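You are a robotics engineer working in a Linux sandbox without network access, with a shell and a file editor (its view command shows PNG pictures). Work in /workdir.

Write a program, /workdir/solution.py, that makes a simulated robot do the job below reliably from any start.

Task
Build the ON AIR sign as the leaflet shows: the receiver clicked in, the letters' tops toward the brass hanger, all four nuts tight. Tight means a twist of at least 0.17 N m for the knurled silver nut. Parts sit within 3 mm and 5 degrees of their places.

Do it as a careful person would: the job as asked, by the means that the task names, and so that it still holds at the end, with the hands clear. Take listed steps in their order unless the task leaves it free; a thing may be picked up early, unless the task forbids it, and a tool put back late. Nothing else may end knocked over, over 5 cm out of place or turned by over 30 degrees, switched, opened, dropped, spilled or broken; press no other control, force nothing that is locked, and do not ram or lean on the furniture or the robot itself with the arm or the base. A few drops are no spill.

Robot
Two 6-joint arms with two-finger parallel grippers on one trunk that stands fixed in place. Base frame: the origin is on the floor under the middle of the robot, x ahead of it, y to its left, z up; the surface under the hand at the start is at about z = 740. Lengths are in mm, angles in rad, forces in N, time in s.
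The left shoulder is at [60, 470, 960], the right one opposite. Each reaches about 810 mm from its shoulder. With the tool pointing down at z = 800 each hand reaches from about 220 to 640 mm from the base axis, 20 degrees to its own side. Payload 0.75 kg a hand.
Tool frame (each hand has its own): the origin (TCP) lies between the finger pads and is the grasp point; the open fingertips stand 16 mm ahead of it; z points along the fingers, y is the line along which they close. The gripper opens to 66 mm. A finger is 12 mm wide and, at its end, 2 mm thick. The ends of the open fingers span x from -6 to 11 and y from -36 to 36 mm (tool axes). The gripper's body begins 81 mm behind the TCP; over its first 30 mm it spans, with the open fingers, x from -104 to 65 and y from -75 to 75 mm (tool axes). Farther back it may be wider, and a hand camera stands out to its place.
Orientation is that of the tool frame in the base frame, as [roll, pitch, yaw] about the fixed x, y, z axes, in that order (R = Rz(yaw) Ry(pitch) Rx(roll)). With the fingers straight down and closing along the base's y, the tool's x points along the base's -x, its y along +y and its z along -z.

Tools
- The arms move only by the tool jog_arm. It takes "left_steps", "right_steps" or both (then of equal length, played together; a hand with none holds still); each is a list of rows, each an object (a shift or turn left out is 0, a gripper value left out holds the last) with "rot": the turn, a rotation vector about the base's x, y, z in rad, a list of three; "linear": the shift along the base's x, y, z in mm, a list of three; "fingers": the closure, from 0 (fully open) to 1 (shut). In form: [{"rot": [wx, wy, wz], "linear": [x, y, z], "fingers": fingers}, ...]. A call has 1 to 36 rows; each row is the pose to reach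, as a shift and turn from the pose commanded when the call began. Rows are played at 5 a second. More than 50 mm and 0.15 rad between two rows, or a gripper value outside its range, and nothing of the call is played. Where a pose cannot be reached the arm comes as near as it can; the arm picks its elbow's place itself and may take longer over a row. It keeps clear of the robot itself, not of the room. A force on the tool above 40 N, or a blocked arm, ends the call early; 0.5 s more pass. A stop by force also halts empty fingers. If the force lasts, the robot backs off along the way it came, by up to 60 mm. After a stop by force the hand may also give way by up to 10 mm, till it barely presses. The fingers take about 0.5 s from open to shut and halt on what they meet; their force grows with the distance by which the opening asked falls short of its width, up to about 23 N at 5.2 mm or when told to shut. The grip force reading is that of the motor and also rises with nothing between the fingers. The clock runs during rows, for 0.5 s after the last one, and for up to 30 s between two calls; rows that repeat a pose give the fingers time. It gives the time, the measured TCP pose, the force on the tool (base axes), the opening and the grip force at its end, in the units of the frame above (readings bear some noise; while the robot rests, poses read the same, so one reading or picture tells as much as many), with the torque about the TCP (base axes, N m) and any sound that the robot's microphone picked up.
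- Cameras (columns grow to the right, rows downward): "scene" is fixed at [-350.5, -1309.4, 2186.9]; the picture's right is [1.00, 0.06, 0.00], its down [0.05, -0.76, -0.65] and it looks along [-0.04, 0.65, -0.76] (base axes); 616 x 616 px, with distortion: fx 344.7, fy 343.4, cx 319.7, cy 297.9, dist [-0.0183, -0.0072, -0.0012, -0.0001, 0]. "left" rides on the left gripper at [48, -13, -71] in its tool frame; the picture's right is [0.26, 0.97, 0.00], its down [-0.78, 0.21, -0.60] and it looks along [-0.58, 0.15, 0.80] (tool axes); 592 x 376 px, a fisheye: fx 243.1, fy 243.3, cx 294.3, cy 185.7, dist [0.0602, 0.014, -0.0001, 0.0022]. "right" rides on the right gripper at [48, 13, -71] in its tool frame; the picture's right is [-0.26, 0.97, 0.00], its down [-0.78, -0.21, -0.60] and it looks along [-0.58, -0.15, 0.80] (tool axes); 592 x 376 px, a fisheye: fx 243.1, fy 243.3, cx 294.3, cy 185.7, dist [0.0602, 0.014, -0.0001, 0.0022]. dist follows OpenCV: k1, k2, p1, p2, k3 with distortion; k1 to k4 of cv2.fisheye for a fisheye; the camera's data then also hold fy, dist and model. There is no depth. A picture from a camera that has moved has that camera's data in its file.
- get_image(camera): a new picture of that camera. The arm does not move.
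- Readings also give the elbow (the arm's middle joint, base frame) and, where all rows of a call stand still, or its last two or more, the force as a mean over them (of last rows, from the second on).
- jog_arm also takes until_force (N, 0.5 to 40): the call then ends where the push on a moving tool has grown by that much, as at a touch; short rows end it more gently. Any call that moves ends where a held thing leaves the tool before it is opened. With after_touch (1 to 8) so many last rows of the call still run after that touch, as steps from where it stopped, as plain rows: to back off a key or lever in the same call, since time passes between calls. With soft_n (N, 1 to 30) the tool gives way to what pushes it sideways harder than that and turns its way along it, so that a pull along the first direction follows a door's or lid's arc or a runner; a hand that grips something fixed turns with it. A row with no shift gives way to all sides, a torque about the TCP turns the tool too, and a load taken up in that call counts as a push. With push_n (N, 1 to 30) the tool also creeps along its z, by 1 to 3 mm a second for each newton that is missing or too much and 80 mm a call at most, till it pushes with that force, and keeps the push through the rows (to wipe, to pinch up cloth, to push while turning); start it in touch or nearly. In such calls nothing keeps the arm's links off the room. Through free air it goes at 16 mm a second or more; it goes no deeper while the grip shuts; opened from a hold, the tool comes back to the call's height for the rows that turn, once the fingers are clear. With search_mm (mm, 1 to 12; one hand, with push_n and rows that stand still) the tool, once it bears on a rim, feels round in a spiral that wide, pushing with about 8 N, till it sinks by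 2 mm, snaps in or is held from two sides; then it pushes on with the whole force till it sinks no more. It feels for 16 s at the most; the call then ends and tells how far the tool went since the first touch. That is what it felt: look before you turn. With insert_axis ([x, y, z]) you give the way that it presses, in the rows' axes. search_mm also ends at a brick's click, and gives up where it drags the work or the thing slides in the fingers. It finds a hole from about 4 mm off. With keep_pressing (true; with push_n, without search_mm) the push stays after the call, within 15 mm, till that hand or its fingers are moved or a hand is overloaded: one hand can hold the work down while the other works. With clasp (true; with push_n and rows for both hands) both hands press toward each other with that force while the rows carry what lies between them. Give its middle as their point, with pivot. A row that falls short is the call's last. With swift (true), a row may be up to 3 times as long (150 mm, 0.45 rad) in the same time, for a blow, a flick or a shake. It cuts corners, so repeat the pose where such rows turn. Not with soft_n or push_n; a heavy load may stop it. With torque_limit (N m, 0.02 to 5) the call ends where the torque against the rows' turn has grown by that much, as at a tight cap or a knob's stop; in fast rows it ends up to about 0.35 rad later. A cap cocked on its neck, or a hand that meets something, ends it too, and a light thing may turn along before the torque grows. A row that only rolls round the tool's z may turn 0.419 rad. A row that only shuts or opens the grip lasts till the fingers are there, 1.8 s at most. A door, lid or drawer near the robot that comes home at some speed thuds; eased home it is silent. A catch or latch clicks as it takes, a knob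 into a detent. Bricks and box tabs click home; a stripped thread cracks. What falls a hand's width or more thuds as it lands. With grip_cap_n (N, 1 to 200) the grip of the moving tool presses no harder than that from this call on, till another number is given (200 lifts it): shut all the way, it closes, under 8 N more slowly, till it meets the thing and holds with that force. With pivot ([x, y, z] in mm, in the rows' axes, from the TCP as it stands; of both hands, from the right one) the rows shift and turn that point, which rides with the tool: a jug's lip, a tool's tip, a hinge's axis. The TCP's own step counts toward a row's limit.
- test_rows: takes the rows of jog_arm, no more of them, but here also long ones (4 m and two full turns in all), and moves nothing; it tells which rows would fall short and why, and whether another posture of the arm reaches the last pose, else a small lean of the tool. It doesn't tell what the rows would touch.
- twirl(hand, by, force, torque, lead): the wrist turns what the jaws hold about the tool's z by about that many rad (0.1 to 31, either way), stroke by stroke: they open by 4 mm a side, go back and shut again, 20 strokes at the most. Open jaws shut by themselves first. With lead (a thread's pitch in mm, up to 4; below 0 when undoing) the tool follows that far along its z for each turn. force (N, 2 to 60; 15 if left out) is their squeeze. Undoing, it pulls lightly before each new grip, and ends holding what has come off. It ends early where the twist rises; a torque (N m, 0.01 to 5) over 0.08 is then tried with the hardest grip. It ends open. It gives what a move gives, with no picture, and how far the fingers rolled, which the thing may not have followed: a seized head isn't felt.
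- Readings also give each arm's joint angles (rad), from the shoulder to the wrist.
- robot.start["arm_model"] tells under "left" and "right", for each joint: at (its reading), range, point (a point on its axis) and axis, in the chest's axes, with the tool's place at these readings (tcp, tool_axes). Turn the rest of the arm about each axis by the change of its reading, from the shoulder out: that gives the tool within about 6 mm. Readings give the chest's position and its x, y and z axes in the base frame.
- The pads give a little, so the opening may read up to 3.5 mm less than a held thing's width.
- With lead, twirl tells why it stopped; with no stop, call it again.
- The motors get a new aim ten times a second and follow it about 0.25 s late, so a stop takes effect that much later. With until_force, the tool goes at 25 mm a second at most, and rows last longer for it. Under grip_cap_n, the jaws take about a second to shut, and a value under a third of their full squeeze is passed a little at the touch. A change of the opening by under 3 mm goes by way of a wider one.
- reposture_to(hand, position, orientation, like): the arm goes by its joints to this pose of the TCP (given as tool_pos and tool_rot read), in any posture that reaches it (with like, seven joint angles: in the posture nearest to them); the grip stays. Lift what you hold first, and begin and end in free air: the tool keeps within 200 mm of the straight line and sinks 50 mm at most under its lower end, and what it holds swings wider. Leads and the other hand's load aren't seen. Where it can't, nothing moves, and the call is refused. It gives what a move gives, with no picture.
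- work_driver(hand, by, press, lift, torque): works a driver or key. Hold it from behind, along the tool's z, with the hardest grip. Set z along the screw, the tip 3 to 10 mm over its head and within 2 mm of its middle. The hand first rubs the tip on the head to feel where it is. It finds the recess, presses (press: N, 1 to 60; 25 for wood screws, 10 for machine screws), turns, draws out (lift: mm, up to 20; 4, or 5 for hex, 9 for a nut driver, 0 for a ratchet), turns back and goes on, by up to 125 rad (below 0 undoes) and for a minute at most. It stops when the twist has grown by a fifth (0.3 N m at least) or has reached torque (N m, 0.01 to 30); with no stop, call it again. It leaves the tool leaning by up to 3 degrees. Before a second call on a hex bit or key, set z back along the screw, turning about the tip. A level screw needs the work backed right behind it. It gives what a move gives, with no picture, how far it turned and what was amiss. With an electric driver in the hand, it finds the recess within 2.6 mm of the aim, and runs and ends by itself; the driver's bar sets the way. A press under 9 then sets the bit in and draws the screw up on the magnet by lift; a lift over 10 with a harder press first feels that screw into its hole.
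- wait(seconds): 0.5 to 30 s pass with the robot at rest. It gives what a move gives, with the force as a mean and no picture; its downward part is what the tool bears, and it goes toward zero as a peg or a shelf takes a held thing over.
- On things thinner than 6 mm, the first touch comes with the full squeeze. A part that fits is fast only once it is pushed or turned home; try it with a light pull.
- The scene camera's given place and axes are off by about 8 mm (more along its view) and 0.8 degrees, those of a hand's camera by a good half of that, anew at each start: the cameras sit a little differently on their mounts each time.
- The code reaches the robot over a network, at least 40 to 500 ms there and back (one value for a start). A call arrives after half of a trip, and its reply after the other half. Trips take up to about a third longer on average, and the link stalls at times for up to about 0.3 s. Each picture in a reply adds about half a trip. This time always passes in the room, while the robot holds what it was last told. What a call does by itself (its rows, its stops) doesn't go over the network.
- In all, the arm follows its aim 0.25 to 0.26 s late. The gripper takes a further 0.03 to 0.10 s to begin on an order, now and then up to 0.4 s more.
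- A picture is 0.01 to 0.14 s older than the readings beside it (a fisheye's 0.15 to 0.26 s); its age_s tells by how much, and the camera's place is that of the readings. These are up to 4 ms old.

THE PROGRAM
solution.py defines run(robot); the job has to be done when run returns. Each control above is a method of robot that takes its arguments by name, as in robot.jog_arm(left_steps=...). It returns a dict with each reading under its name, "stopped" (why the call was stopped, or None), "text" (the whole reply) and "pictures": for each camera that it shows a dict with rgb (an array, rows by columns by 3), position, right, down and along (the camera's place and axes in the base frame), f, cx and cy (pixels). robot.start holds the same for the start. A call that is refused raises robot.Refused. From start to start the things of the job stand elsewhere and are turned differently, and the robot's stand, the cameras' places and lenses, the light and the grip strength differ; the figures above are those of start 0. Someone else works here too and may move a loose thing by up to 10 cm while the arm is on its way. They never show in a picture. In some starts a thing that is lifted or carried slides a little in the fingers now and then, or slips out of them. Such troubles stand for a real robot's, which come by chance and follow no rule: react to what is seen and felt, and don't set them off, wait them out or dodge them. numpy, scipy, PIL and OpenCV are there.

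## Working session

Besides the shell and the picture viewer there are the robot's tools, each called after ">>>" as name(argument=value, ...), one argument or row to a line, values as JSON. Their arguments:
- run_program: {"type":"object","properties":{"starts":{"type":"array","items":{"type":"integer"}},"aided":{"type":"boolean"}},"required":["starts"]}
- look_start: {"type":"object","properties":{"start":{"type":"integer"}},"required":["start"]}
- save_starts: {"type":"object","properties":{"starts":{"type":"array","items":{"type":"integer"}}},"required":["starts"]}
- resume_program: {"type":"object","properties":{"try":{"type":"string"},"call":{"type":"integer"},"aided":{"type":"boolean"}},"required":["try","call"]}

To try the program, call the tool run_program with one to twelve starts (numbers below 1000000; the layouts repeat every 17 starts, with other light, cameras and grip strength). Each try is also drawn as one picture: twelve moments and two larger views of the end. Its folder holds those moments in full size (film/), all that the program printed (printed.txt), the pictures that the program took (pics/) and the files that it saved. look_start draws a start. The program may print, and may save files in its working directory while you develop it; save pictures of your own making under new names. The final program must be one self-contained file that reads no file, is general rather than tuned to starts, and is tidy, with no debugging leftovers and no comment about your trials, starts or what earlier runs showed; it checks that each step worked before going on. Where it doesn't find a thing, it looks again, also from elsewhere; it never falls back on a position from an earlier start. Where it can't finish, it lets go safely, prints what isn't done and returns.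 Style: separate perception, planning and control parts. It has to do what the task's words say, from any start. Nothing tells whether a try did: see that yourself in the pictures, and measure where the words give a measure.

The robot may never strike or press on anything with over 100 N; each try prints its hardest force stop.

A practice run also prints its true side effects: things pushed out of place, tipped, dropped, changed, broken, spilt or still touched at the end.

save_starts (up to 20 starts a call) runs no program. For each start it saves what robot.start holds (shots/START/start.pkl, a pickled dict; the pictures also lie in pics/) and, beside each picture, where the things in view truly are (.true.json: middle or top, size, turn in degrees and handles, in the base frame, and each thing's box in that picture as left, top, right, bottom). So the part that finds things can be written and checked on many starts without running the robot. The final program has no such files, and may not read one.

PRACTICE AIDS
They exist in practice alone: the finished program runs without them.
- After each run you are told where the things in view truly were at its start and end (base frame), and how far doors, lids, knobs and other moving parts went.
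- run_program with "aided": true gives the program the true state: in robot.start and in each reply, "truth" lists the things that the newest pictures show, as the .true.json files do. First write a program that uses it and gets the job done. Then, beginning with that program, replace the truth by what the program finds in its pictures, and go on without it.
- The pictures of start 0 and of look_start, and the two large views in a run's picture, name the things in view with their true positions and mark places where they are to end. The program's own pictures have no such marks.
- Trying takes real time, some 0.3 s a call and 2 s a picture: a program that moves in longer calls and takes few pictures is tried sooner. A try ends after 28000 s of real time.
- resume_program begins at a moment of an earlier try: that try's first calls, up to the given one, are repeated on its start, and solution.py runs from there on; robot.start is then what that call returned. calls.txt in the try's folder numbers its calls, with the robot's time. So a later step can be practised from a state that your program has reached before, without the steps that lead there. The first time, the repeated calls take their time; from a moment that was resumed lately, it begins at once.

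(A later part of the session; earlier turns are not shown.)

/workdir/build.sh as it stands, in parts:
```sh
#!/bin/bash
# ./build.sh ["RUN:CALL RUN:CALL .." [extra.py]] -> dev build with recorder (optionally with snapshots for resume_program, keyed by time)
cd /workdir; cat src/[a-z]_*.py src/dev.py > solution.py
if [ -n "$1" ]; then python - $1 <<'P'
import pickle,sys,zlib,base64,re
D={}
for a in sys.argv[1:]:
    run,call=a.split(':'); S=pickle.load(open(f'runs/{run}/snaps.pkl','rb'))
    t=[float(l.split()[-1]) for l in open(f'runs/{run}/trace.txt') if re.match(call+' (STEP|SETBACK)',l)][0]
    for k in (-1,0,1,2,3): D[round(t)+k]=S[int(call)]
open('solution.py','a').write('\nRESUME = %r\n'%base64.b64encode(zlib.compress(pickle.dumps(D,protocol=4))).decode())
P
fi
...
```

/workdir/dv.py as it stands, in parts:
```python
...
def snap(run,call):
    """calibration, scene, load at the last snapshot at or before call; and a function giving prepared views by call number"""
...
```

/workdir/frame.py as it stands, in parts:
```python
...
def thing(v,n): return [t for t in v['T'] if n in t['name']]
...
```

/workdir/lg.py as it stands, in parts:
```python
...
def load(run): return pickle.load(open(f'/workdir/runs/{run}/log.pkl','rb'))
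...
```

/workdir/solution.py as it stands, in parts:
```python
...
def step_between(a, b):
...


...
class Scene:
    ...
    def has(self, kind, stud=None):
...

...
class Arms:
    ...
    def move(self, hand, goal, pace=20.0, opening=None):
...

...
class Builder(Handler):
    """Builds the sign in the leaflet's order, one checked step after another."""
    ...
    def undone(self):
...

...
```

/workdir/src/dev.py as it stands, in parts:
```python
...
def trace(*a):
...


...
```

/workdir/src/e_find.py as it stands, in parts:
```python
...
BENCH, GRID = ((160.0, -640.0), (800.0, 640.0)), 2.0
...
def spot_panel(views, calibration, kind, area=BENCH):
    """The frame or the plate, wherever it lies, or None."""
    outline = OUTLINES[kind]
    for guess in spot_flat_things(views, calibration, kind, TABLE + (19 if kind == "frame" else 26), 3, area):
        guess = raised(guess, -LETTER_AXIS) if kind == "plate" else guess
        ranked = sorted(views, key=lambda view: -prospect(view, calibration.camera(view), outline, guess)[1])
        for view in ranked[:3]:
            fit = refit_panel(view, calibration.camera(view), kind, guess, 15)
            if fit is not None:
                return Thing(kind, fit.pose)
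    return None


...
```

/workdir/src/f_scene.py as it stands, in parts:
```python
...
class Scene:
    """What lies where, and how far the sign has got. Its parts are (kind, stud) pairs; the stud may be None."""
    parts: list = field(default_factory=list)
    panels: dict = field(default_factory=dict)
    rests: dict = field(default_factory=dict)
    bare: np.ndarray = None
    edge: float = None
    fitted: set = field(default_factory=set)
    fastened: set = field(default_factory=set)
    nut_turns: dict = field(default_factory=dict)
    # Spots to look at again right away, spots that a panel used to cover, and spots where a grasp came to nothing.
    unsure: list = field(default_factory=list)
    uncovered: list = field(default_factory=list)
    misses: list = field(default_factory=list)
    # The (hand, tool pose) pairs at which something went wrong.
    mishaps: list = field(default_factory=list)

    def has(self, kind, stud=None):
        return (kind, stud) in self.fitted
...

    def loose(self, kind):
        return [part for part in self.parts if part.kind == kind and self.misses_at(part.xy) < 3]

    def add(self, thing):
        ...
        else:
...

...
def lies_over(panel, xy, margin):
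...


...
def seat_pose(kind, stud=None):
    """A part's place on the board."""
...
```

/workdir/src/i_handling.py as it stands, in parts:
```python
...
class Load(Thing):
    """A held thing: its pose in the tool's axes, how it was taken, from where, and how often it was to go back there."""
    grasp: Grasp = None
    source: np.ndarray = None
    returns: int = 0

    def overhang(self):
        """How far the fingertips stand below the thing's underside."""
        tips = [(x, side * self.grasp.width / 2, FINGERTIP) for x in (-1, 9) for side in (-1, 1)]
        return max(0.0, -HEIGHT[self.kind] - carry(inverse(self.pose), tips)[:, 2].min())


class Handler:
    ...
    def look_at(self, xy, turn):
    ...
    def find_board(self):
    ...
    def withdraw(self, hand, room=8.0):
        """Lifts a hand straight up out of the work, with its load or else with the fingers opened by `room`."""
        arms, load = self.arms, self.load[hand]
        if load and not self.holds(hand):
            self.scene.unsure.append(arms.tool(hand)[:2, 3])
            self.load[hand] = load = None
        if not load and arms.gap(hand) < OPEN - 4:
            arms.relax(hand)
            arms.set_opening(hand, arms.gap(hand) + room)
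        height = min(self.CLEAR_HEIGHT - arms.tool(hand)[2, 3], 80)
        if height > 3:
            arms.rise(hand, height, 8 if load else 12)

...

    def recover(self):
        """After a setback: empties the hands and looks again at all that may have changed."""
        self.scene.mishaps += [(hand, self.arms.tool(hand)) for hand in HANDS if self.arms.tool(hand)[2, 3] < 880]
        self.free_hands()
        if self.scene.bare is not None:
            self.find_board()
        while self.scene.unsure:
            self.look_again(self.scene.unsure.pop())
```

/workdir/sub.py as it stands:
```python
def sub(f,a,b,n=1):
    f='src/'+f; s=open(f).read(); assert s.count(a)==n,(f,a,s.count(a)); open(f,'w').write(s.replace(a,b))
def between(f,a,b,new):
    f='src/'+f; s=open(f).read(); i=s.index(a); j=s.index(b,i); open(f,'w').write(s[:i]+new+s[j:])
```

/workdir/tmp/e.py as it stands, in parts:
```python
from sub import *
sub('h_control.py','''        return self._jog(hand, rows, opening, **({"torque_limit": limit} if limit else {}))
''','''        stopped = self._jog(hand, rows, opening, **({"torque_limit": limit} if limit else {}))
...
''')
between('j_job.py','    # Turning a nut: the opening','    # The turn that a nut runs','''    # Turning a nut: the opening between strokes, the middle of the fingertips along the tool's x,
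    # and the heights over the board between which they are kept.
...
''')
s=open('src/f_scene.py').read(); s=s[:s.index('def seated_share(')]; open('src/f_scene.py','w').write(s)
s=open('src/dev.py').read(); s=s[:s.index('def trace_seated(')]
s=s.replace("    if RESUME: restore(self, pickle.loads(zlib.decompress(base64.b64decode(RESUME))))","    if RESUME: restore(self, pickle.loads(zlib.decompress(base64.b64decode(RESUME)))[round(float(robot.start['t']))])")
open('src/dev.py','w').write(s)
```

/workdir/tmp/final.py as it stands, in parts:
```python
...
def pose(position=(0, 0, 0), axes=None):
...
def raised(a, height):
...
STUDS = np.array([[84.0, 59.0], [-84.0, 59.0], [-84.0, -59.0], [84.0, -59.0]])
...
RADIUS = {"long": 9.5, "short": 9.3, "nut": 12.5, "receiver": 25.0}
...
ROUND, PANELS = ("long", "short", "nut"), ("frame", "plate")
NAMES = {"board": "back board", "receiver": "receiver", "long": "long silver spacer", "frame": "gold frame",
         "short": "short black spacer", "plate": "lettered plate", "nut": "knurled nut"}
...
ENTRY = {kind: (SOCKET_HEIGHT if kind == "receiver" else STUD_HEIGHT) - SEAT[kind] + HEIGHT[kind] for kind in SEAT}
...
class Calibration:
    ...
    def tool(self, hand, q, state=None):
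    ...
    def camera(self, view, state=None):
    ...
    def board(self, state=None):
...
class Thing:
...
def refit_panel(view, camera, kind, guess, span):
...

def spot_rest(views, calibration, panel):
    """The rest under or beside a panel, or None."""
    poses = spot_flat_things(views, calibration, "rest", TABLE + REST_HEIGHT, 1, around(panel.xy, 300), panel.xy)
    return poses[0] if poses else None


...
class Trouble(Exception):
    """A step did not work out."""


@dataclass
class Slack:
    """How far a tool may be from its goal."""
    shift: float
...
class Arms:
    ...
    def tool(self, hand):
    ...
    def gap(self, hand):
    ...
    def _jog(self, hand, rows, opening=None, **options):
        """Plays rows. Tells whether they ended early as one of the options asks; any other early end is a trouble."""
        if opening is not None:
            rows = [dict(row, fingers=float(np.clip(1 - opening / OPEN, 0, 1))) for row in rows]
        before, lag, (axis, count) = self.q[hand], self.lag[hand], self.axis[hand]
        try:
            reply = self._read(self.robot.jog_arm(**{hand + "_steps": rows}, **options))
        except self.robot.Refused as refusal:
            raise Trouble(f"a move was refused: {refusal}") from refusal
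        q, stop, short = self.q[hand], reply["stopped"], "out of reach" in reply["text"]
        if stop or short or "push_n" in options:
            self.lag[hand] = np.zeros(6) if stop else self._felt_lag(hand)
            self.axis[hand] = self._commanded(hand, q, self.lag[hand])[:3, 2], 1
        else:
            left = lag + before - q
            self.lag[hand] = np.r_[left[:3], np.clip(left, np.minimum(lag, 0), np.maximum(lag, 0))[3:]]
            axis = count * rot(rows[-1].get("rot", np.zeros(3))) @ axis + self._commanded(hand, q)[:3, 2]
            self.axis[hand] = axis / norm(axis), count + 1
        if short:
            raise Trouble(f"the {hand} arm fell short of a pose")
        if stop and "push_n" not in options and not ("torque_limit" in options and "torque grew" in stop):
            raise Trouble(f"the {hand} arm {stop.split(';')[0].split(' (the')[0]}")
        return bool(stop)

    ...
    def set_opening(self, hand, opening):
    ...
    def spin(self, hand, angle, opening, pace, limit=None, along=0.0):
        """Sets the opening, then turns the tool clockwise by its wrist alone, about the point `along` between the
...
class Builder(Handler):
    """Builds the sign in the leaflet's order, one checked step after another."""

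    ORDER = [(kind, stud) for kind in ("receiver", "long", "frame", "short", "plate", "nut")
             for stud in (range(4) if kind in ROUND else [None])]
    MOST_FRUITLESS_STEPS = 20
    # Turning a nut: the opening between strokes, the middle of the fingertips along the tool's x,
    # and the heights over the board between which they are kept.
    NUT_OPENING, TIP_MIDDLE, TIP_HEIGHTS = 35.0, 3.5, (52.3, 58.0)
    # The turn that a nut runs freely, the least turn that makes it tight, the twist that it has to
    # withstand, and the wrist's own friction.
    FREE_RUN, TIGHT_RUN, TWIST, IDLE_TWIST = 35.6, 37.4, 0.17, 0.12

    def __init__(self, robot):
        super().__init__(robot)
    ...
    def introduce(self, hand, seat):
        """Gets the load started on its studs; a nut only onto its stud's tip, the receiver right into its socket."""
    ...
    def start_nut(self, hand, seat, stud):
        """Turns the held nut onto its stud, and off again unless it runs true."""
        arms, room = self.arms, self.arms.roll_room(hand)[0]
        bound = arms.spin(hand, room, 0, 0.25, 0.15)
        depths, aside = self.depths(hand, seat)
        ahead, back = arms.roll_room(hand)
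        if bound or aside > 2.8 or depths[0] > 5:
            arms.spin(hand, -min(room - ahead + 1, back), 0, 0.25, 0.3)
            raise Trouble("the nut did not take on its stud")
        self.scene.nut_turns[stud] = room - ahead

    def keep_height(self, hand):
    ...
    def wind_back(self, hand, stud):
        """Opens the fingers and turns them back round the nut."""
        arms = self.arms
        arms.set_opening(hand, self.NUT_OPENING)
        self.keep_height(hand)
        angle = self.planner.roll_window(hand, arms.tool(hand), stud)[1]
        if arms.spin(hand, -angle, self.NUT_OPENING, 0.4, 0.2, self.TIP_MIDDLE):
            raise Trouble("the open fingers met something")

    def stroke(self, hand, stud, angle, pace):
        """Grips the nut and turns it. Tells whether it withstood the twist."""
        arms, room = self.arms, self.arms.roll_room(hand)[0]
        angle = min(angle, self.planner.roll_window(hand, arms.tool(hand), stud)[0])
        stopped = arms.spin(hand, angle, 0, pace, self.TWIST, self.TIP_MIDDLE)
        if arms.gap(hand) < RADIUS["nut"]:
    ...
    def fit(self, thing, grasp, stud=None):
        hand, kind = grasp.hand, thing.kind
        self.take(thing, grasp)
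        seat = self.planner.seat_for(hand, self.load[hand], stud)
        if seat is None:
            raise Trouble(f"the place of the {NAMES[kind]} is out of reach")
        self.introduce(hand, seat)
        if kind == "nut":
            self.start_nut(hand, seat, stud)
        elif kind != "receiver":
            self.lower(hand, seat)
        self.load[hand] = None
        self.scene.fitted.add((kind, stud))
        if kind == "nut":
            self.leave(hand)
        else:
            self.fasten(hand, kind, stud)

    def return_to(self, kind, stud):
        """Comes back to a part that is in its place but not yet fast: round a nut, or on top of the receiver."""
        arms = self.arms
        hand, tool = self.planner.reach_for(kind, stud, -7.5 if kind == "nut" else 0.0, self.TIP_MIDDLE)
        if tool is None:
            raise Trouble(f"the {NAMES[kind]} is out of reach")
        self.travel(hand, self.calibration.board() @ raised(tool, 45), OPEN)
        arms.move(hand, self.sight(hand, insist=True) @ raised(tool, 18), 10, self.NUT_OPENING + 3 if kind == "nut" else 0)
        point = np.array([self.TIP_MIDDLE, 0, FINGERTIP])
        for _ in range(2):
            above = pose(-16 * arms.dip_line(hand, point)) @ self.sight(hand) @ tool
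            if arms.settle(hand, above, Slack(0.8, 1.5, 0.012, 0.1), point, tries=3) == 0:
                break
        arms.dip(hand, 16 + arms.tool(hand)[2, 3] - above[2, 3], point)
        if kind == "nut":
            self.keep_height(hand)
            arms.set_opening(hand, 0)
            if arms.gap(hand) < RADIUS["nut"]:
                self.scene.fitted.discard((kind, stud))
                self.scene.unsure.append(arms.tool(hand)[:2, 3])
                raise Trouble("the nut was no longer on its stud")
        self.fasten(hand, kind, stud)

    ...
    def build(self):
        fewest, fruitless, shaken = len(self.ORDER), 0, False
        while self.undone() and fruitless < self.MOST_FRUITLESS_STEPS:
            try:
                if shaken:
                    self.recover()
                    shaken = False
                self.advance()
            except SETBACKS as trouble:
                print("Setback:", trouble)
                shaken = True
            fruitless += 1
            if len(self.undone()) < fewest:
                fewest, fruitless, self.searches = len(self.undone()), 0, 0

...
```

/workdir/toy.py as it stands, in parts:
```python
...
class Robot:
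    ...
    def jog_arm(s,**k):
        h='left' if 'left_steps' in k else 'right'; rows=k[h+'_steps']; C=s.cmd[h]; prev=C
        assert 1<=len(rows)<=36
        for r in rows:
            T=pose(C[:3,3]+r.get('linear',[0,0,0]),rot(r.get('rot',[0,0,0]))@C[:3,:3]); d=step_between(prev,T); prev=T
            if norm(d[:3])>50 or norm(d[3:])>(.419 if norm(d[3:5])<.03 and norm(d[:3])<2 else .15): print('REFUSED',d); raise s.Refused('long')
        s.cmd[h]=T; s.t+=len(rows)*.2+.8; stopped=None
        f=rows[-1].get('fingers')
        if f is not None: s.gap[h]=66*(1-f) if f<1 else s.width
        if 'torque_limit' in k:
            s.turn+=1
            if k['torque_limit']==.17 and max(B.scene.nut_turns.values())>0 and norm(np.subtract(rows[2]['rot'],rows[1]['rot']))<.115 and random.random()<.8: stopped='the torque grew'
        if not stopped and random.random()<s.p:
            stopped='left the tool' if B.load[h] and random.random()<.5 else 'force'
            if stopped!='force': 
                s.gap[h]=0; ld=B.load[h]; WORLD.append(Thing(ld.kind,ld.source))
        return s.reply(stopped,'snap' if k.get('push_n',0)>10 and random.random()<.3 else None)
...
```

```bash
cd /workdir; cat > e1.py <<'E'
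from sub import *
sub('h_control.py','''    """A step did not work out."""
''','''    """A step did not work out."""


class Knock(Trouble):
    """The tool ran into something."""
''')
sub('h_control.py','''            raise Trouble(f"the {hand} arm {stop.split(';')[0].split(' (the')[0]}")
''','''            raise (Trouble if "left the tool" in stop else Knock)(f"the {hand} arm {stop.split(';')[0].split(' (the')[0]}")
''')
sub('f_scene.py','''    nut_turns: dict = field(default_factory=dict)
''','''    nut_turns: list = field(default_factory=lambda: [0.0] * len(STUDS))
    # Parts that were lost on the way to their places, and may have fallen into them.
    lost: list = field(default_factory=list)
''')
sub('i_handling.py','''    """A held thing: its pose in the tool's axes, how it was taken, from where, and how often it was to go back there."""
    grasp: Grasp = None
    source: np.ndarray = None
    returns: int = 0
''','''    """A held thing with its pose in the tool's axes. It has been sent back to its `source` `returns` times;
    `role` is the part of the sign that it is to become."""
    grasp: Grasp = None
    source: np.ndarray = None
    returns: int = 0
    role: tuple = None
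''')
sub('i_handling.py','''            self.scene.unsure.append(arms.tool(hand)[:2, 3])
            self.load[hand] = load = None
''','''            self.scene.unsure.append(arms.tool(hand)[:2, 3])
            if load.role:
                self.scene.lost.append(load.role)
            self.load[hand] = load = None
''')
sub('i_handling.py','''    def recover(self):
''','''    def allow_for(self, kind, stud):
        """Looks for a lost panel on the studs, to take it again. A small part counts as in its place till it is felt for."""
        if kind not in PANELS:
            return self.scene.fitted.add((kind, stud))
        seat = self.calibration.board() @ seat_pose(kind)
        view = self.look_at(seat[:2, 3], 0.0)
        panel = spot_on_studs(view, self.calibration.camera(view), kind, seat)
        if panel is not None:
            self.scene.add(panel)

    def recover(self):
''')
sub('i_handling.py','''        if self.scene.bare is not None:
            self.find_board()
''','''        while self.scene.lost:
            self.allow_for(*self.scene.lost.pop())
        if self.scene.bare is not None and not self.scene.covers(self.calibration.board()[:2, 3]):
            self.find_board()
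''')
sub('f_scene.py','''    def loose(self, kind):
''','''    def covers(self, xy):
        return any(lies_over(panel.pose, xy, -30) for panel in self.panels.values())

    def loose(self, kind):
''')
sub('e_find.py','''def spot_rest(views''','''def spot_on_studs(view, camera, kind, seat):
    """The frame or the plate, anywhere between its seat and the studs' tips; or None."""
    fits = [refit_panel(view, camera, kind, raised(seat, height), 15) for height in np.arange(0, ENTRY[kind] + 1, 6)]
    fits = [fit for fit in fits if fit is not None and fit.pose[2, 3] > seat[2, 3] - 5]
    return Thing(kind, max(fits, key=lambda fit: fit.agreeing).pose) if fits else None


def spot_rest(views''')
sub('j_job.py','''    MOST_FRUITLESS_STEPS = 20
''','''    # The job is given up after so many steps without headway; one that ends in a knock counts as several.
    MOST_FRUITLESS_STEPS, KNOCK_STEPS = 20, 5
    # How far the fingertips go below the top of a fitted part when they come back to it.
    TIP_DEPTH = {"receiver": 0.0, "long": 15.0, "short": 9.0, "nut": 7.5}
''')
sub('j_job.py','''            arms.spin(hand, -min(room - ahead + 1, back), 0, 0.25, 0.3)
''','''            if bound or aside < 4.5:
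                arms.spin(hand, -min(room - ahead + 1, back), 0, 0.25, 0.3)
''')
sub('j_job.py','''        self.introduce(hand, seat)
''','''        self.load[hand].role = kind, stud
        try:
            self.introduce(hand, seat)
        except Knock:
            if kind in ROUND:
                self.allow_for(kind, stud)
            raise
''')
sub('j_job.py','''"""Comes back to a part that is in its place but not yet fast: round a nut, or on top of the receiver."""''',
'''"""Comes back to a part that is not yet fast, or not sure to be there: round its stud, or onto the receiver."""''')
sub('j_job.py','''-7.5 if kind == "nut" else 0.0, self.TIP_MIDDLE)''','''-self.TIP_DEPTH[kind], self.TIP_MIDDLE)''')
sub('j_job.py','''10, self.NUT_OPENING + 3 if kind == "nut" else 0)''','''10, 2 * RADIUS[kind] + 13 if kind in ROUND else 0)''')
sub('j_job.py','''            self.keep_height(hand)
            arms.set_opening(hand, 0)
            if arms.gap(hand) < RADIUS["nut"]:
                self.scene.fitted.discard((kind, stud))
                self.scene.unsure.append(arms.tool(hand)[:2, 3])
                raise Trouble("the nut was no longer on its stud")
''','''            self.keep_height(hand)
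        if kind in ROUND:
            arms.set_opening(hand, 0)
            trace("feel", kind, stud, arms.gap(hand))
            if arms.gap(hand) < RADIUS[kind]:
                self.scene.fitted.discard((kind, stud))
                self.scene.nut_turns[stud] = 0.0
                self.scene.unsure.append(arms.tool(hand)[:2, 3])
                raise Trouble(f"no {NAMES[kind]} was on the stud")
''')
sub('j_job.py','''                shaken = True
            fruitless += 1
''','''                shaken = True
                fruitless += self.KNOCK_STEPS - 1 if isinstance(trouble, Knock) else 0
            fruitless += 1
''')
E
python e1.py; sed -i 's/max(B.scene.nut_turns.values())/max(B.scene.nut_turns)/; s/R.width=24 if k==.nut. else 0/R.width=2*RADIUS[k]-1 if k in ROUND else 0/' toy.py; grep -n "area=BENCH\|spot_panel(" src/*.py; python final.py tmp/final.py; time python toy.py "[0,8]" 0.003; sed -n 1,148p src/e_find.py
```

```text
src/e_find.py:11:    def __init__(self, view, camera, z, pitch, area=BENCH):
src/e_find.py:45:def mosaic(views, calibration, kind, z, pitch, area=BENCH):
src/e_find.py:76:def spot_flat_things(views, calibration, kind, z, count, area=BENCH, near=None):
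src/e_find.py:233:def spot_panel(views, calibration, kind, area=BENCH):
src/f_scene.py:116:            panel = spot_panel(views, calibration, kind)
unused arg receiver_outline eye
2543 lines; longest 125 0
0 undone 0 {'the left arm force': 3, 'the right arm force': 1}  t 1346 cpu 10
8 undone 0 {'the left arm force': 2, "the short black spacer didn't stay where it ": 1, 'the right arm force': 1}  t 1537 cpu 10
# =====================================================================================
# Perception: finding things on the table
# =====================================================================================

BENCH, GRID = ((160.0, -640.0), (800.0, 640.0)), 2.0


class TopView:
    """A picture redrawn as seen from straight above, for things at one height."""

    def __init__(self, view, camera, z, pitch, area=BENCH):
        xs, ys = (np.arange(area[0][i], area[1][i], pitch) for i in (0, 1))
        self.points = np.stack(np.broadcast_arrays(xs[None], ys[:, None], z), -1)
        pixels = view.lens.project(carry(inverse(camera), self.points))
        sight = camera[:3, 3] - self.points
        far = norm(sight, axis=2)
        self.colour = sample(view.image, pixels)
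        self.detail = view.shows(pixels) * sight[..., 2] / far * view.lens.focal[0] / far


def table_colour(view, camera):
    top = TopView(view, camera, TABLE, 8.0, ((220, -520), (680, 520)))
    colours = top.colour[top.detail > 0.3 * top.detail.max()] + 4
    red, green, blue = colours.T
    wood = colours[(red > 1.03 * green) & (red < 1.4 * green) & (red > 1.22 * blue) & (red < 2.1 * blue) & (red > 70)]
    return np.median(wood, axis=0) if len(wood) > 20 else np.array([200.0, 165.0, 120.0])


def tints(colour, wood):
    """Against the table's colour: lightness, greyness (0 for wood, 1 for grey, below 0 for gold), redness."""
    red, green, blue = np.moveaxis((colour + 4) / wood, -1, 0)
    return (red + green) / 2, np.log(blue / red) / np.log(wood[0] / wood[2]), np.log(red / green) / 0.6


LOOKS_LIKE = {
    "board": lambda light, grey, red: np.clip(2 * grey - 0.4, 0, 1) * np.clip(4.5 - 4 * light, 0, 1),
    "frame": lambda light, grey, red: np.maximum(np.clip(-3 * grey - 0.6, 0, 1) * (red < 0.3), np.clip(8 * light - 9, 0, 1)),
    "plate": lambda light, grey, red: np.clip(2 * red - 0.6, 0, 1) * (light > 0.3),
    "receiver": lambda light, grey, red: np.clip(2 * grey - 0.4, 0, 1) * np.clip(4 * light - 3, 0, 1),
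    "rest": lambda light, grey, red: np.clip(10 * red - 0.5, 0, 1) * (red < 0.5),
    "table": lambda light, grey, red: (np.abs(grey) < 0.4) * (np.abs(red) < 0.25) * (light > 0.45) * 1.0,
}


def mosaic(views, calibration, kind, z, pitch, area=BENCH):
    """How much each spot looks like this kind of thing (NaN where unseen), and the spots' places."""
    total, weight = 0.0, 0.0
    for view in views:
        top = TopView(view, calibration.camera(view), z, pitch, area)
        total = total + top.detail**3 * LOOKS_LIKE[kind](*tints(top.colour, view.wood))
        weight = weight + top.detail**3
    return np.where(weight > 0.005, total / (weight + 1e-12), np.nan).astype(np.float32), top.points


def stencil(kind, yaw, pitch):
    """Weights that are positive on the thing and negative on what should lie bare around it."""
    reach = {"plate": 95, "receiver": 38, "rest": 122}.get(kind, 145)
    ticks = np.arange(-(reach // pitch), reach // pitch + 1) * pitch
    local = np.stack(np.meshgrid(ticks, ticks), -1) @ rot_z(yaw)[:2, :2]

    def within(half, margin=0, centre=(0, 0)):
        return np.all(np.abs(local - centre) < np.add(half, margin), axis=-1)

    if kind == "plate":
        on, around = on_letter(local, 1.5), within((70, 62))
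    elif kind == "receiver":
        on, around = within(RECEIVER), within(RECEIVER, 8)
    elif kind == "rest":
        on, around = (np.any([within(half, margin, at) for half, at in REST_BARS], axis=0) for margin in (0, 14))
    else:
        on, around = within(PANEL) & ~(within(WINDOW) & (kind == "frame")), within(PANEL, 14)
    around = around & ~on
    return (on / on.sum() - around / around.sum()).astype(np.float32)


def spot_flat_things(views, calibration, kind, z, count, area=BENCH, near=None):
    """The likeliest poses of a board, frame, plate, rest or receiver, best first."""
    pitch = {"plate": 2.5, "receiver": 2.5}.get(kind, 4.0)
    likeness, points = mosaic(views, calibration, kind, z, pitch, area)
    likeness = np.nan_to_num(likeness, nan=0.25)
    yaws = np.arange(0, 2 * np.pi if kind == "plate" else np.pi, np.pi / (18 if kind == "receiver" else 36))
    scores = np.array([cv2.filter2D(likeness, -1, stencil(kind, yaw, pitch), borderType=cv2.BORDER_CONSTANT)
                       for yaw in yaws])
    best, poses = scores.max(0), []
    if near is not None:
        best *= np.exp(-(norm(points[..., :2] - near, axis=2) / 330) ** 2)
    for _ in range(count):
        at = np.unravel_index(best.argmax(), best.shape)
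        if best[at] < (0.1 if kind == "rest" else 0.15):
            break
        poses.append(level_pose(points[at], z, yaws[scores[:, at[0], at[1]].argmax()]))
        best[norm(points - points[at], axis=2) < (30 if kind == "receiver" else 60)] = 0
    return poses


def prospect(view, camera, outline, thing):
    """How well a view shows a thing: the share of its outline in sight, and that weighed by nearness."""
    seen = inverse(camera) @ thing
    eye = inverse(seen)[:3, 3]
    share = view.shows(view.lens.project(carry(seen, outline(eye)[:, :3]))).mean()
    return share, share * eye[2] / norm(eye) ** 2


def fit_board_anew(view, camera, guess):
    """The board from a rough guess, which may be a half turn out."""
    fits = []
    for flip in (0, np.pi):
        start = slide_outline(view, camera, board_outline, guess @ pose(axes=rot_z(flip)), 45, np.linspace(-0.12, 0.12, 7))
        fits.append(fit_outline([(view, camera, board_outline)], start, spread(20, 20, 0.08, 0.1), (10, 7, 4, 2, 2)))
    return max(fits, key=lambda fit: fit.agreeing)


def calibrate_on_board(views, calibration):
    """Finds the board in these views and learns the arms' errors from it. Gives the views used, by hand."""
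    used = {hand: 0 for hand in HANDS}
    for guess in spot_flat_things(views, calibration, "board", TABLE + HEIGHT["board"], 3):
        ranked = [(prospect(view, calibration.camera(view), board_outline, guess), view) for view in views]
        ranked = [view for (share, _), view in sorted(ranked, key=lambda entry: -entry[0][1]) if share > 0.45]
        for view in ranked[:3] + ranked:
            camera = calibration.camera(view)
            if view.learnt or norm(camera[:3, 3] - guess[:3, 3]) > 480:
                continue
            if sum(used.values()) == 0:
                fit = fit_board_anew(view, camera, guess)
            else:
                start = slide_outline(view, camera, board_outline, calibration.board(), 20 if used[view.hand] else 45,
                                      np.linspace(-0.08, 0.08, 5))
                doubt = 4 * calibration.board_doubt(view) + spread(3, 1, 0.005, 0.02)
                fit = fit_outline([(view, camera, board_outline)], start, doubt, (8, 5, 3, 2, 2))
            trace("calib", view.hand, fit.shown, fit.share, step_between(calibration.board(), fit.pose))
            if fit.share > 0.68 and fit.agreeing > 70:
                if sum(used.values()) == 0:
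                    calibration.set_board(fit.pose, 50, 0.3)
                calibration.learn(view, fit)
                view.learnt = True
                used[view.hand] += 1
        if sum(used.values()):
            break
    return used


@dataclass(eq=False)
class Thing:
    kind: str
    pose: np.ndarray
    weight: float = 1.0

    @property
real	0m19.652s
user	0m19.738s
sys	0m0.076s
```

```bash
cd /workdir; wc -l solution.py; python - <<'E'
from sub import *
sub('e_find.py','def spot_panel(views, calibration, kind, area=BENCH):','def spot_panel(views, calibration, kind):')
sub('e_find.py','TABLE + (19 if kind == "frame" else 26), 3, area):','TABLE + (19 if kind == "frame" else 26), 3):')
E
cat > t82.py <<'E'
from dv import *
import re
for run in sys.argv[1:]:
    L=open(f'runs/{run}/trace.txt').read().split('\n')
    calls=[int(l.split()[0]) for l in L if re.match(r'\d+ board ',l)]
    out=[]
    for c in calls:
        try: C,sc,ld,view=snap(run,c); v=view(c)
        except Exception as e: continue
        T=C.tool(v.hand,v.q)
        if v.gap<60 or T[2,3]<895: continue
        for kind in PANELS:
            seat=C.board()@seat_pose(kind); t0=time.time(); p=spot_on_studs(v,C.camera(v),kind,seat)
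            print(run,c,kind,'has',sc.has(kind),'plate',sc.has('plate'),None if p is None else step_between(seat,p.pose)[:3],'%.1fs'%(time.time()-t0),flush=True)
E
timeout 500 python t82.py 024_start517 024_start513 021_start409 021_start424 024_start520 021_start414 024_start510 024_start511
```

```text
2497 solution.py
024_start517 344 frame has False plate False None 0.3s
024_start517 344 plate has False plate False None 0.1s
024_start517 994 frame has True plate True [ 0.08  1.18 18.34] 0.3s
024_start517 994 plate has True plate True [-0.05  0.92 -0.5 ] 0.1s
024_start513 89 frame has False plate False None 0.3s
024_start513 89 plate has False plate False None 0.1s
024_start513 487 frame has True plate False [-0.42  0.04  0.88] 0.3s
024_start513 487 plate has False plate False None 0.1s
021_start409 399 frame has False plate False None 0.3s
021_start409 399 plate has False plate False None 0.1s
021_start424 52 frame has False plate False None 0.2s
021_start424 52 plate has False plate False None 0.1s
021_start424 759 frame has True plate True None 0.3s
021_start424 759 plate has True plate True [-0.86 -0.28 -0.61] 0.1s
024_start520 507 frame has True plate False [-0.1  -0.51 -0.61] 0.3s
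024_start520 507 plate has False plate False None 0.1s
024_start520 555 frame has True plate False [-0.19 -0.65  0.1 ] 0.3s
024_start520 555 plate has False plate False None 0.1s
024_start510 52 frame has False plate False None 0.3s
024_start510 52 plate has False plate False None 0.1s
024_start511 276 frame has False plate False None 0.3s
024_start511 276 plate has False plate False None 0.1s
```

```bash
cd /workdir; cat > inj.py <<'E'


import collections
COUNT = collections.Counter()
_holds, _aim, _enter, _start, _fit, _adv = Builder.holds, Builder.aim, Builder.enter, Builder.start_nut, Builder.fit, Builder.advance
ODD = None
def holds(s, hand): return not getattr(s.load[hand], 'gone', False) and _holds(s, hand)
def lose(s, hand, why):
    s.arms.set_opening(hand, s.arms.gap(hand) + 10); s.load[hand].gone = True
    raise Trouble('test: lost %s %s' % (s.load[hand].kind, why))
def once(key):
    COUNT[key] += 1
    return COUNT[key] == 1
def aim(s, hand, seat):
    h = _aim(s, hand, seat); k = s.load[hand].kind
    if k in ('receiver', 'short') and once(k): lose(s, hand, 'after aim')
    if k in PANELS and once(k + 'tips'):
        n = int(abs(s.arms.robot.start['left_tool_pos'][0]) * 10)
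        if k == 'plate' or n % 2:
            s.arms.move(hand, pose([3.5, 3.5, 0]) @ s.arms.tool(hand), 4); lose(s, hand, 'on tips')
    return h
def enter(s, hand, seat, width):
    r = _enter(s, hand, seat, width); k = s.load[hand].kind
    if r and k in ('long', 'frame', 'plate') and once(k): lose(s, hand, 'after dip')
    if r and k == 'nut' and sum(kk == 'nut' for kk, _ in s.scene.fastened) == 3 and once('nutdip'): lose(s, hand, 'after dip')
    return r
def start_nut(s, hand, seat, stud):
    _start(s, hand, seat, stud)
    if once('nutspin'):
        s.scene.nut_turns[stud] = 0.0; lose(s, hand, 'after spin')
def fit(s, thing, grasp, stud=None):
    _fit(s, thing, grasp, stud)
    if thing.kind == 'nut' and once('forget'):
        s.scene.fitted.discard(('nut', stud)); s.scene.nut_turns[stud] = 0.0; print('test: forgot nut', stud); globals()['ODD'] = stud
def advance(s):
    kind = s.undone()[0][0]; studs = [st for k, st in s.undone() if k == kind]
    if kind in ('long', 'nut') and len(studs) == 2 and not any(s.scene.has(kind, st) for st in studs) and COUNT['fake' + kind] == 0 and (kind == 'long' or ODD not in studs):
        once('fake' + kind); s.scene.fitted.add((kind, studs[0])); print('test: fake', kind, studs[0])
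    _adv(s)
_fp = Builder.fit_part
def fit_part(s, kind, studs):
    _fp(s, kind, [ODD] if kind == 'nut' and ODD in studs else studs)
Builder.holds, Builder.aim, Builder.enter, Builder.start_nut, Builder.fit, Builder.advance, Builder.fit_part = holds, aim, enter, start_nut, fit, advance, fit_part
E
./build.sh "" inj.py; tail -5 solution.py
```

```text
    _adv(s)
_fp = Builder.fit_part
def fit_part(s, kind, studs):
    _fp(s, kind, [ODD] if kind == 'nut' and ODD in studs else studs)
Builder.holds, Builder.aim, Builder.enter, Builder.start_nut, Builder.fit, Builder.advance, Builder.fit_part = holds, aim, enter, start_nut, fit, advance, fit_part
```

>>> run_program(
  starts=[628,612,616,619],
)

```text
start 628: the program ran to its end; ended at 2285 s after 1328 calls; force stops 1, the hardest at 46 N; side effects: none; picture: runs/026_start628/film.png
truly, at the start (base frame, mm): studded back board middle [482.0, 72.0, 774.0], turned 89.0 degrees; gold frame middle [545.0, 290.0, 757.0], turned -90.0 degrees; lettered clear plate middle [453.0, -338.0, 759.0], turned 86.0 degrees; long silver spacer middle [374.0, 232.0, 752.0], turned 131.0 degrees; short black spacer middle [609.0, 149.0, 747.0], turned 39.0 degrees; long silver spacer middle [462.0, -70.0, 752.0], turned 163.0 degrees; short black spacer middle [679.0, -188.0, 747.0], turned 179.0 degrees; long silver spacer middle [346.0, -16.0, 752.0], turned 5.0 degrees; short black spacer middle [415.0, 228.0, 747.0], turned 9.0 degrees; long silver spacer middle [335.0, 40.0, 752.0], turned 54.0 degrees; short black spacer middle [332.0, -77.0, 747.0], turned -120.0 degrees; white receiver middle [331.0, 97.0, 748.0], turned -90.0 degrees; knurled silver nut middle [324.0, 234.0, 747.0], turned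 -44.0 degrees; knurled silver nut middle [295.0, -18.0, 747.0], turned -161.0 degrees; knurled silver nut middle [423.0, 363.0, 747.0], turned 135.0 degrees; knurled silver nut middle [326.0, -145.0, 747.0], turned 87.0 degrees
truly, at the end (base frame, mm): studded back board middle [334.0, -1.0, 774.0], turned 92.0 degrees; gold frame middle [346.0, 0.0, 781.0], turned -88.0 degrees; lettered clear plate middle [346.0, -2.0, 806.0], turned 92.0 degrees; short black spacer middle [407.0, -84.0, 791.0], turned -110.0 degrees; short black spacer middle [402.0, 85.0, 791.0], turned 28.0 degrees; long silver spacer middle [289.0, -87.0, 766.0], turned 147.0 degrees; short black spacer middle [284.0, 81.0, 791.0], turned -114.0 degrees; short black spacer middle [289.0, -86.0, 791.0], turned 17.0 degrees; white receiver middle [364.0, 0.0, 763.0], turned -88.0 degrees; knurled silver nut middle [284.0, 81.0, 809.0], turned -138.0 degrees; knurled silver nut middle [289.0, -87.0, 809.0], turned -124.0 degrees; knurled silver nut middle [402.0, 85.0, 809.0], turned 97.0 degrees; label feeder middle [546.0, 655.0, 777.0], turned -90.0 degrees
truly, parts that move: teal mailer right inner wall turns from 90 (shut) to 0 (open) degrees: 0 at the start, 0 to 0 on the way, 0 at the end
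Setback: test: lost receiver after aim
Setback: test: lost long after dip
test: fake long 2
Setback: no long silver spacer was on the stud
Setback: test: lost frame on tips
Setback: test: lost frame after dip
Setback: test: lost short after aim
Setback: test: lost plate on tips
Setback: test: lost plate after dip
Setback: test: lost nut after spin
test: forgot nut 0
Setback: the left arm stopped in row 3 (left hand): the force on the tool passed its limit at 46 N
test: fake nut 2
Setback: no knurled nut was on the stud
Setback: test: lost nut after dip
The sign is built.

start 612: the program ran to its end; ended at 2130 s after 1179 calls; force stops 1, the hardest at 40 N; side effects: none; picture: runs/026_start612/film.png
truly, at the start (base frame, mm): studded back board middle [473.0, -115.0, 774.0], turned -91.0 degrees; gold frame middle [495.0, 190.0, 757.0], turned -90.0 degrees; lettered clear plate middle [492.0, -441.0, 759.0], turned 72.0 degrees; long silver spacer middle [314.0, 126.0, 752.0], turned -136.0 degrees; short black spacer middle [292.0, 72.0, 747.0], turned -123.0 degrees; long silver spacer middle [347.0, -156.0, 752.0], turned 145.0 degrees; short black spacer middle [349.0, -264.0, 747.0], turned -14.0 degrees; long silver spacer middle [240.0, 162.0, 752.0], turned -100.0 degrees; short black spacer middle [444.0, 48.0, 747.0], turned -152.0 degrees; long silver spacer middle [354.0, -330.0, 752.0], turned -100.0 degrees; short black spacer middle [272.0, -436.0, 747.0], turned -129.0 degrees; white receiver middle [325.0, -97.0, 748.0], turned -106.0 degrees; knurled silver nut middle [318.0, 170.0, 747.0], turned -9.0 degrees; knurled silver nut middle [279.0, -328.0, 747.0], turned 93.0 degrees; knurled silver nut middle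 [606.0, 32.0, 747.0], turned 114.0 degrees; knurled silver nut middle [250.0, -200.0, 747.0], turned 160.0 degrees
truly, at the end (base frame, mm): studded back board middle [331.0, -5.0, 774.0], turned -92.0 degrees; gold frame middle [318.0, -4.0, 781.0], turned -92.0 degrees; lettered clear plate middle [319.0, -5.0, 806.0], turned -92.0 degrees; short black spacer middle [380.0, 77.0, 791.0], turned -80.0 degrees; long silver spacer middle [375.0, -90.0, 766.0], turned 135.0 degrees; short black spacer middle [374.0, -90.0, 791.0], turned -32.0 degrees; short black spacer middle [263.0, 82.0, 791.0], turned 71.0 degrees; long silver spacer middle [257.0, -87.0, 766.0], turned 40.0 degrees; short black spacer middle [257.0, -86.0, 791.0], turned 14.0 degrees; white receiver middle [301.0, -4.0, 763.0], turned -92.0 degrees; knurled silver nut middle [263.0, 82.0, 809.0], turned -111.0 degrees; knurled silver nut middle [257.0, -86.0, 809.0], turned 154.0 degrees; knurled silver nut middle [381.0, 78.0, 809.0], turned 60.0 degrees; knurled silver nut middle [375.0, -90.0, 809.0], turned 165.0 degrees; shipping label middle [458.0, 555.0, 815.0], turned -90.0 degrees; label feeder middle [496.0, 555.0, 777.0], turned -90.0 degrees
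truly, parts that move: teal mailer right inner wall turns from 90 (shut) to 0 (open) degrees: 0 at the start, 0 to 0 on the way, 0 at the end; teal mailer right wall top turns from 90 (shut) to 0 (open) degrees: 0 at the start, 0 to 0 on the way, 0 at the end; teal mailer right outer wall turns from 90 (shut) to 0 (open) degrees: -0 at the start, -0 to -0 on the way, -0 at the end; teal mailer right back ear turns from 90 (shut) to 0 (open) degrees: 0 at the start, 0 to 0 on the way, 0 at the end; teal mailer right front ear turns from 90 (shut) to 0 (open) degrees: -0 at the start, -0 to -0 on the way, -0 at the end
Setback: test: lost receiver after aim
Setback: test: lost long after dip
test: fake long 0
Setback: no long silver spacer was on the stud
Setback: test: lost frame on tips
Setback: test: lost frame after dip
Setback: test: lost short after aim
Setback: test: lost plate on tips
Setback: test: lost plate after dip
Setback: test: lost nut after spin
test: forgot nut 2
Setback: the left arm stopped in row 4 (left hand): the force on the tool passed its limit at 40 N
test: fake nut 0
Setback: no knurled nut was on the stud
Setback: test: lost nut after dip
The sign is built.

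start 616: the program ran to its end; ended at 2401 s after 1199 calls; force stops 1, the hardest at 40 N; side effects: none; picture: runs/026_start616/film.png
truly, at the start (base frame, mm): studded back board middle [543.0, 20.0, 774.0], turned -5.0 degrees; gold frame middle [545.0, 340.0, 757.0], turned -90.0 degrees; lettered clear plate middle [428.0, -187.0, 759.0], turned -174.0 degrees; long silver spacer middle [359.0, 133.0, 752.0], turned 70.0 degrees; short black spacer middle [490.0, 176.0, 747.0], turned -93.0 degrees; long silver spacer middle [290.0, 6.0, 752.0], turned -11.0 degrees; short black spacer middle [419.0, -360.0, 747.0], turned 22.0 degrees; long silver spacer middle [358.0, 203.0, 752.0], turned 18.0 degrees; short black spacer middle [338.0, 310.0, 747.0], turned -11.0 degrees; long silver spacer middle [377.0, -350.0, 752.0], turned 134.0 degrees; short black spacer middle [288.0, -309.0, 747.0], turned 164.0 degrees; white receiver middle [352.0, 56.0, 748.0], turned 141.0 degrees; knurled silver nut middle [299.0, 167.0, 747.0], turned 9.0 degrees; knurled silver nut middle [350.0, 2.0, 747.0], turned -180.0 degrees; knurled silver nut middle [386.0, 360.0, 747.0], turned -67.0 degrees; knurled silver nut middle [347.0, -55.0, 747.0], turned -148.0 degrees
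truly, at the end (base frame, mm): studded back board middle [376.0, -6.0, 774.0], turned -82.0 degrees; gold frame middle [364.0, -8.0, 781.0], turned -82.0 degrees; lettered clear plate middle [365.0, -9.0, 806.0], turned -82.0 degrees; short black spacer middle [411.0, 83.0, 791.0], turned -72.0 degrees; long silver spacer middle [317.0, -98.0, 766.0], turned 104.0 degrees; short black spacer middle [317.0, -99.0, 791.0], turned 161.0 degrees; short black spacer middle [295.0, 69.0, 791.0], turned -154.0 degrees; short black spacer middle [434.0, -83.0, 791.0], turned 156.0 degrees; white receiver middle [347.0, -10.0, 763.0], turned -82.0 degrees; knurled silver nut middle [412.0, 83.0, 809.0], turned 84.0 degrees; knurled silver nut middle [317.0, -99.0, 809.0], turned -130.0 degrees; knurled silver nut middle [295.0, 68.0, 809.0], turned -179.0 degrees; knurled silver nut middle [434.0, -83.0, 809.0], turned -164.0 degrees; shipping label middle [508.0, 705.0, 815.0], turned -90.0 degrees; label feeder middle [546.0, 705.0, 777.0], turned -90.0 degrees
Setback: the receiver was no longer in its place
Setback: test: lost receiver after aim
Setback: test: lost long after dip
test: fake long 0
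Setback: no long silver spacer was on the stud
Setback: test: lost frame after dip
Setback: test: lost short after aim
Setback: test: lost plate on tips
Setback: test: lost plate after dip
Setback: test: lost nut after spin
test: forgot nut 2
Setback: the left arm stopped in row 3 (left hand): the force on the tool passed its limit at 40 N
test: fake nut 0
Setback: no knurled nut was on the stud
Setback: test: lost nut after dip
The sign is built.

start 619: the program ran to its end; ended at 2226 s after 1288 calls; force stops 3, the hardest at 40 N; side effects: none; picture: runs/026_start619/film.png
truly, at the start (base frame, mm): studded back board middle [477.0, 198.0, 774.0], turned 179.0 degrees; gold frame middle [545.0, 440.0, 757.0], turned -90.0 degrees; lettered clear plate middle [542.0, -149.0, 762.0], turned 113.0 degrees; long silver spacer middle [298.0, 271.0, 752.0], turned 107.0 degrees; short black spacer middle [425.0, 355.0, 747.0], turned -119.0 degrees; long silver spacer middle [333.0, -45.0, 752.0], turned 173.0 degrees; short black spacer middle [341.0, -121.0, 747.0], turned -167.0 degrees; long silver spacer middle [431.0, 414.0, 752.0], turned -31.0 degrees; short black spacer middle [629.0, 300.0, 747.0], turned 161.0 degrees; long silver spacer middle [299.0, -104.0, 752.0], turned 173.0 degrees; short black spacer middle [464.0, -199.0, 747.0], turned 41.0 degrees; white receiver middle [314.0, 466.0, 748.0], turned 116.0 degrees; knurled silver nut middle [642.0, 167.0, 747.0], turned 115.0 degrees; knurled silver nut middle [401.0, 47.0, 747.0], turned 29.0 degrees; knurled silver nut middle [343.0, 101.0, 747.0], turned 73.0 degrees; knurled silver nut middle [405.0, -122.0, 747.0], turned -180.0 degrees
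truly, at the end (base frame, mm): studded back board middle [344.0, 38.0, 774.0], turned 88.0 degrees; gold frame middle [357.0, 38.0, 781.0], turned -92.0 degrees; lettered clear plate middle [356.0, 38.0, 806.0], turned 88.0 degrees; short black spacer middle [300.0, 123.0, 791.0], turned 44.0 degrees; long silver spacer middle [294.0, -43.0, 766.0], turned -53.0 degrees; short black spacer middle [418.0, 120.0, 791.0], turned 112.0 degrees; long silver spacer middle [412.0, -48.0, 766.0], turned 78.0 degrees; short black spacer middle [412.0, -48.0, 791.0], turned 41.0 degrees; white receiver middle [374.0, 37.0, 763.0], turned 88.0 degrees; knurled silver nut middle [418.0, 119.0, 809.0], turned 159.0 degrees; knurled silver nut middle [300.0, 124.0, 809.0], turned -107.0 degrees; knurled silver nut middle [411.0, -49.0, 809.0], turned 152.0 degrees
Setback: test: lost receiver after aim
Setback: test: lost long after dip
Setback: the left arm stopped in row 1 (left hand): the force on the tool passed its limit at 40 N
test: fake long 2
Setback: no long silver spacer was on the stud
Setback: test: lost frame on tips
Setback: test: lost frame after dip
Setback: test: lost short after aim
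Setback: test: lost plate on tips
Setback: test: lost plate after dip
Setback: test: lost nut after spin
Setback: the right arm stopped in row 4 (right hand): the force on the tool passed its limit at 40 N
Setback: no knurled nut was on the stud
test: forgot nut 1
Setback: the right arm stopped in row 5 (right hand): the force on the tool passed its limit at 40 N
test: fake nut 2
Setback: no knurled nut was on the stud
Setback: test: lost nut after dip
The sign is built.
```

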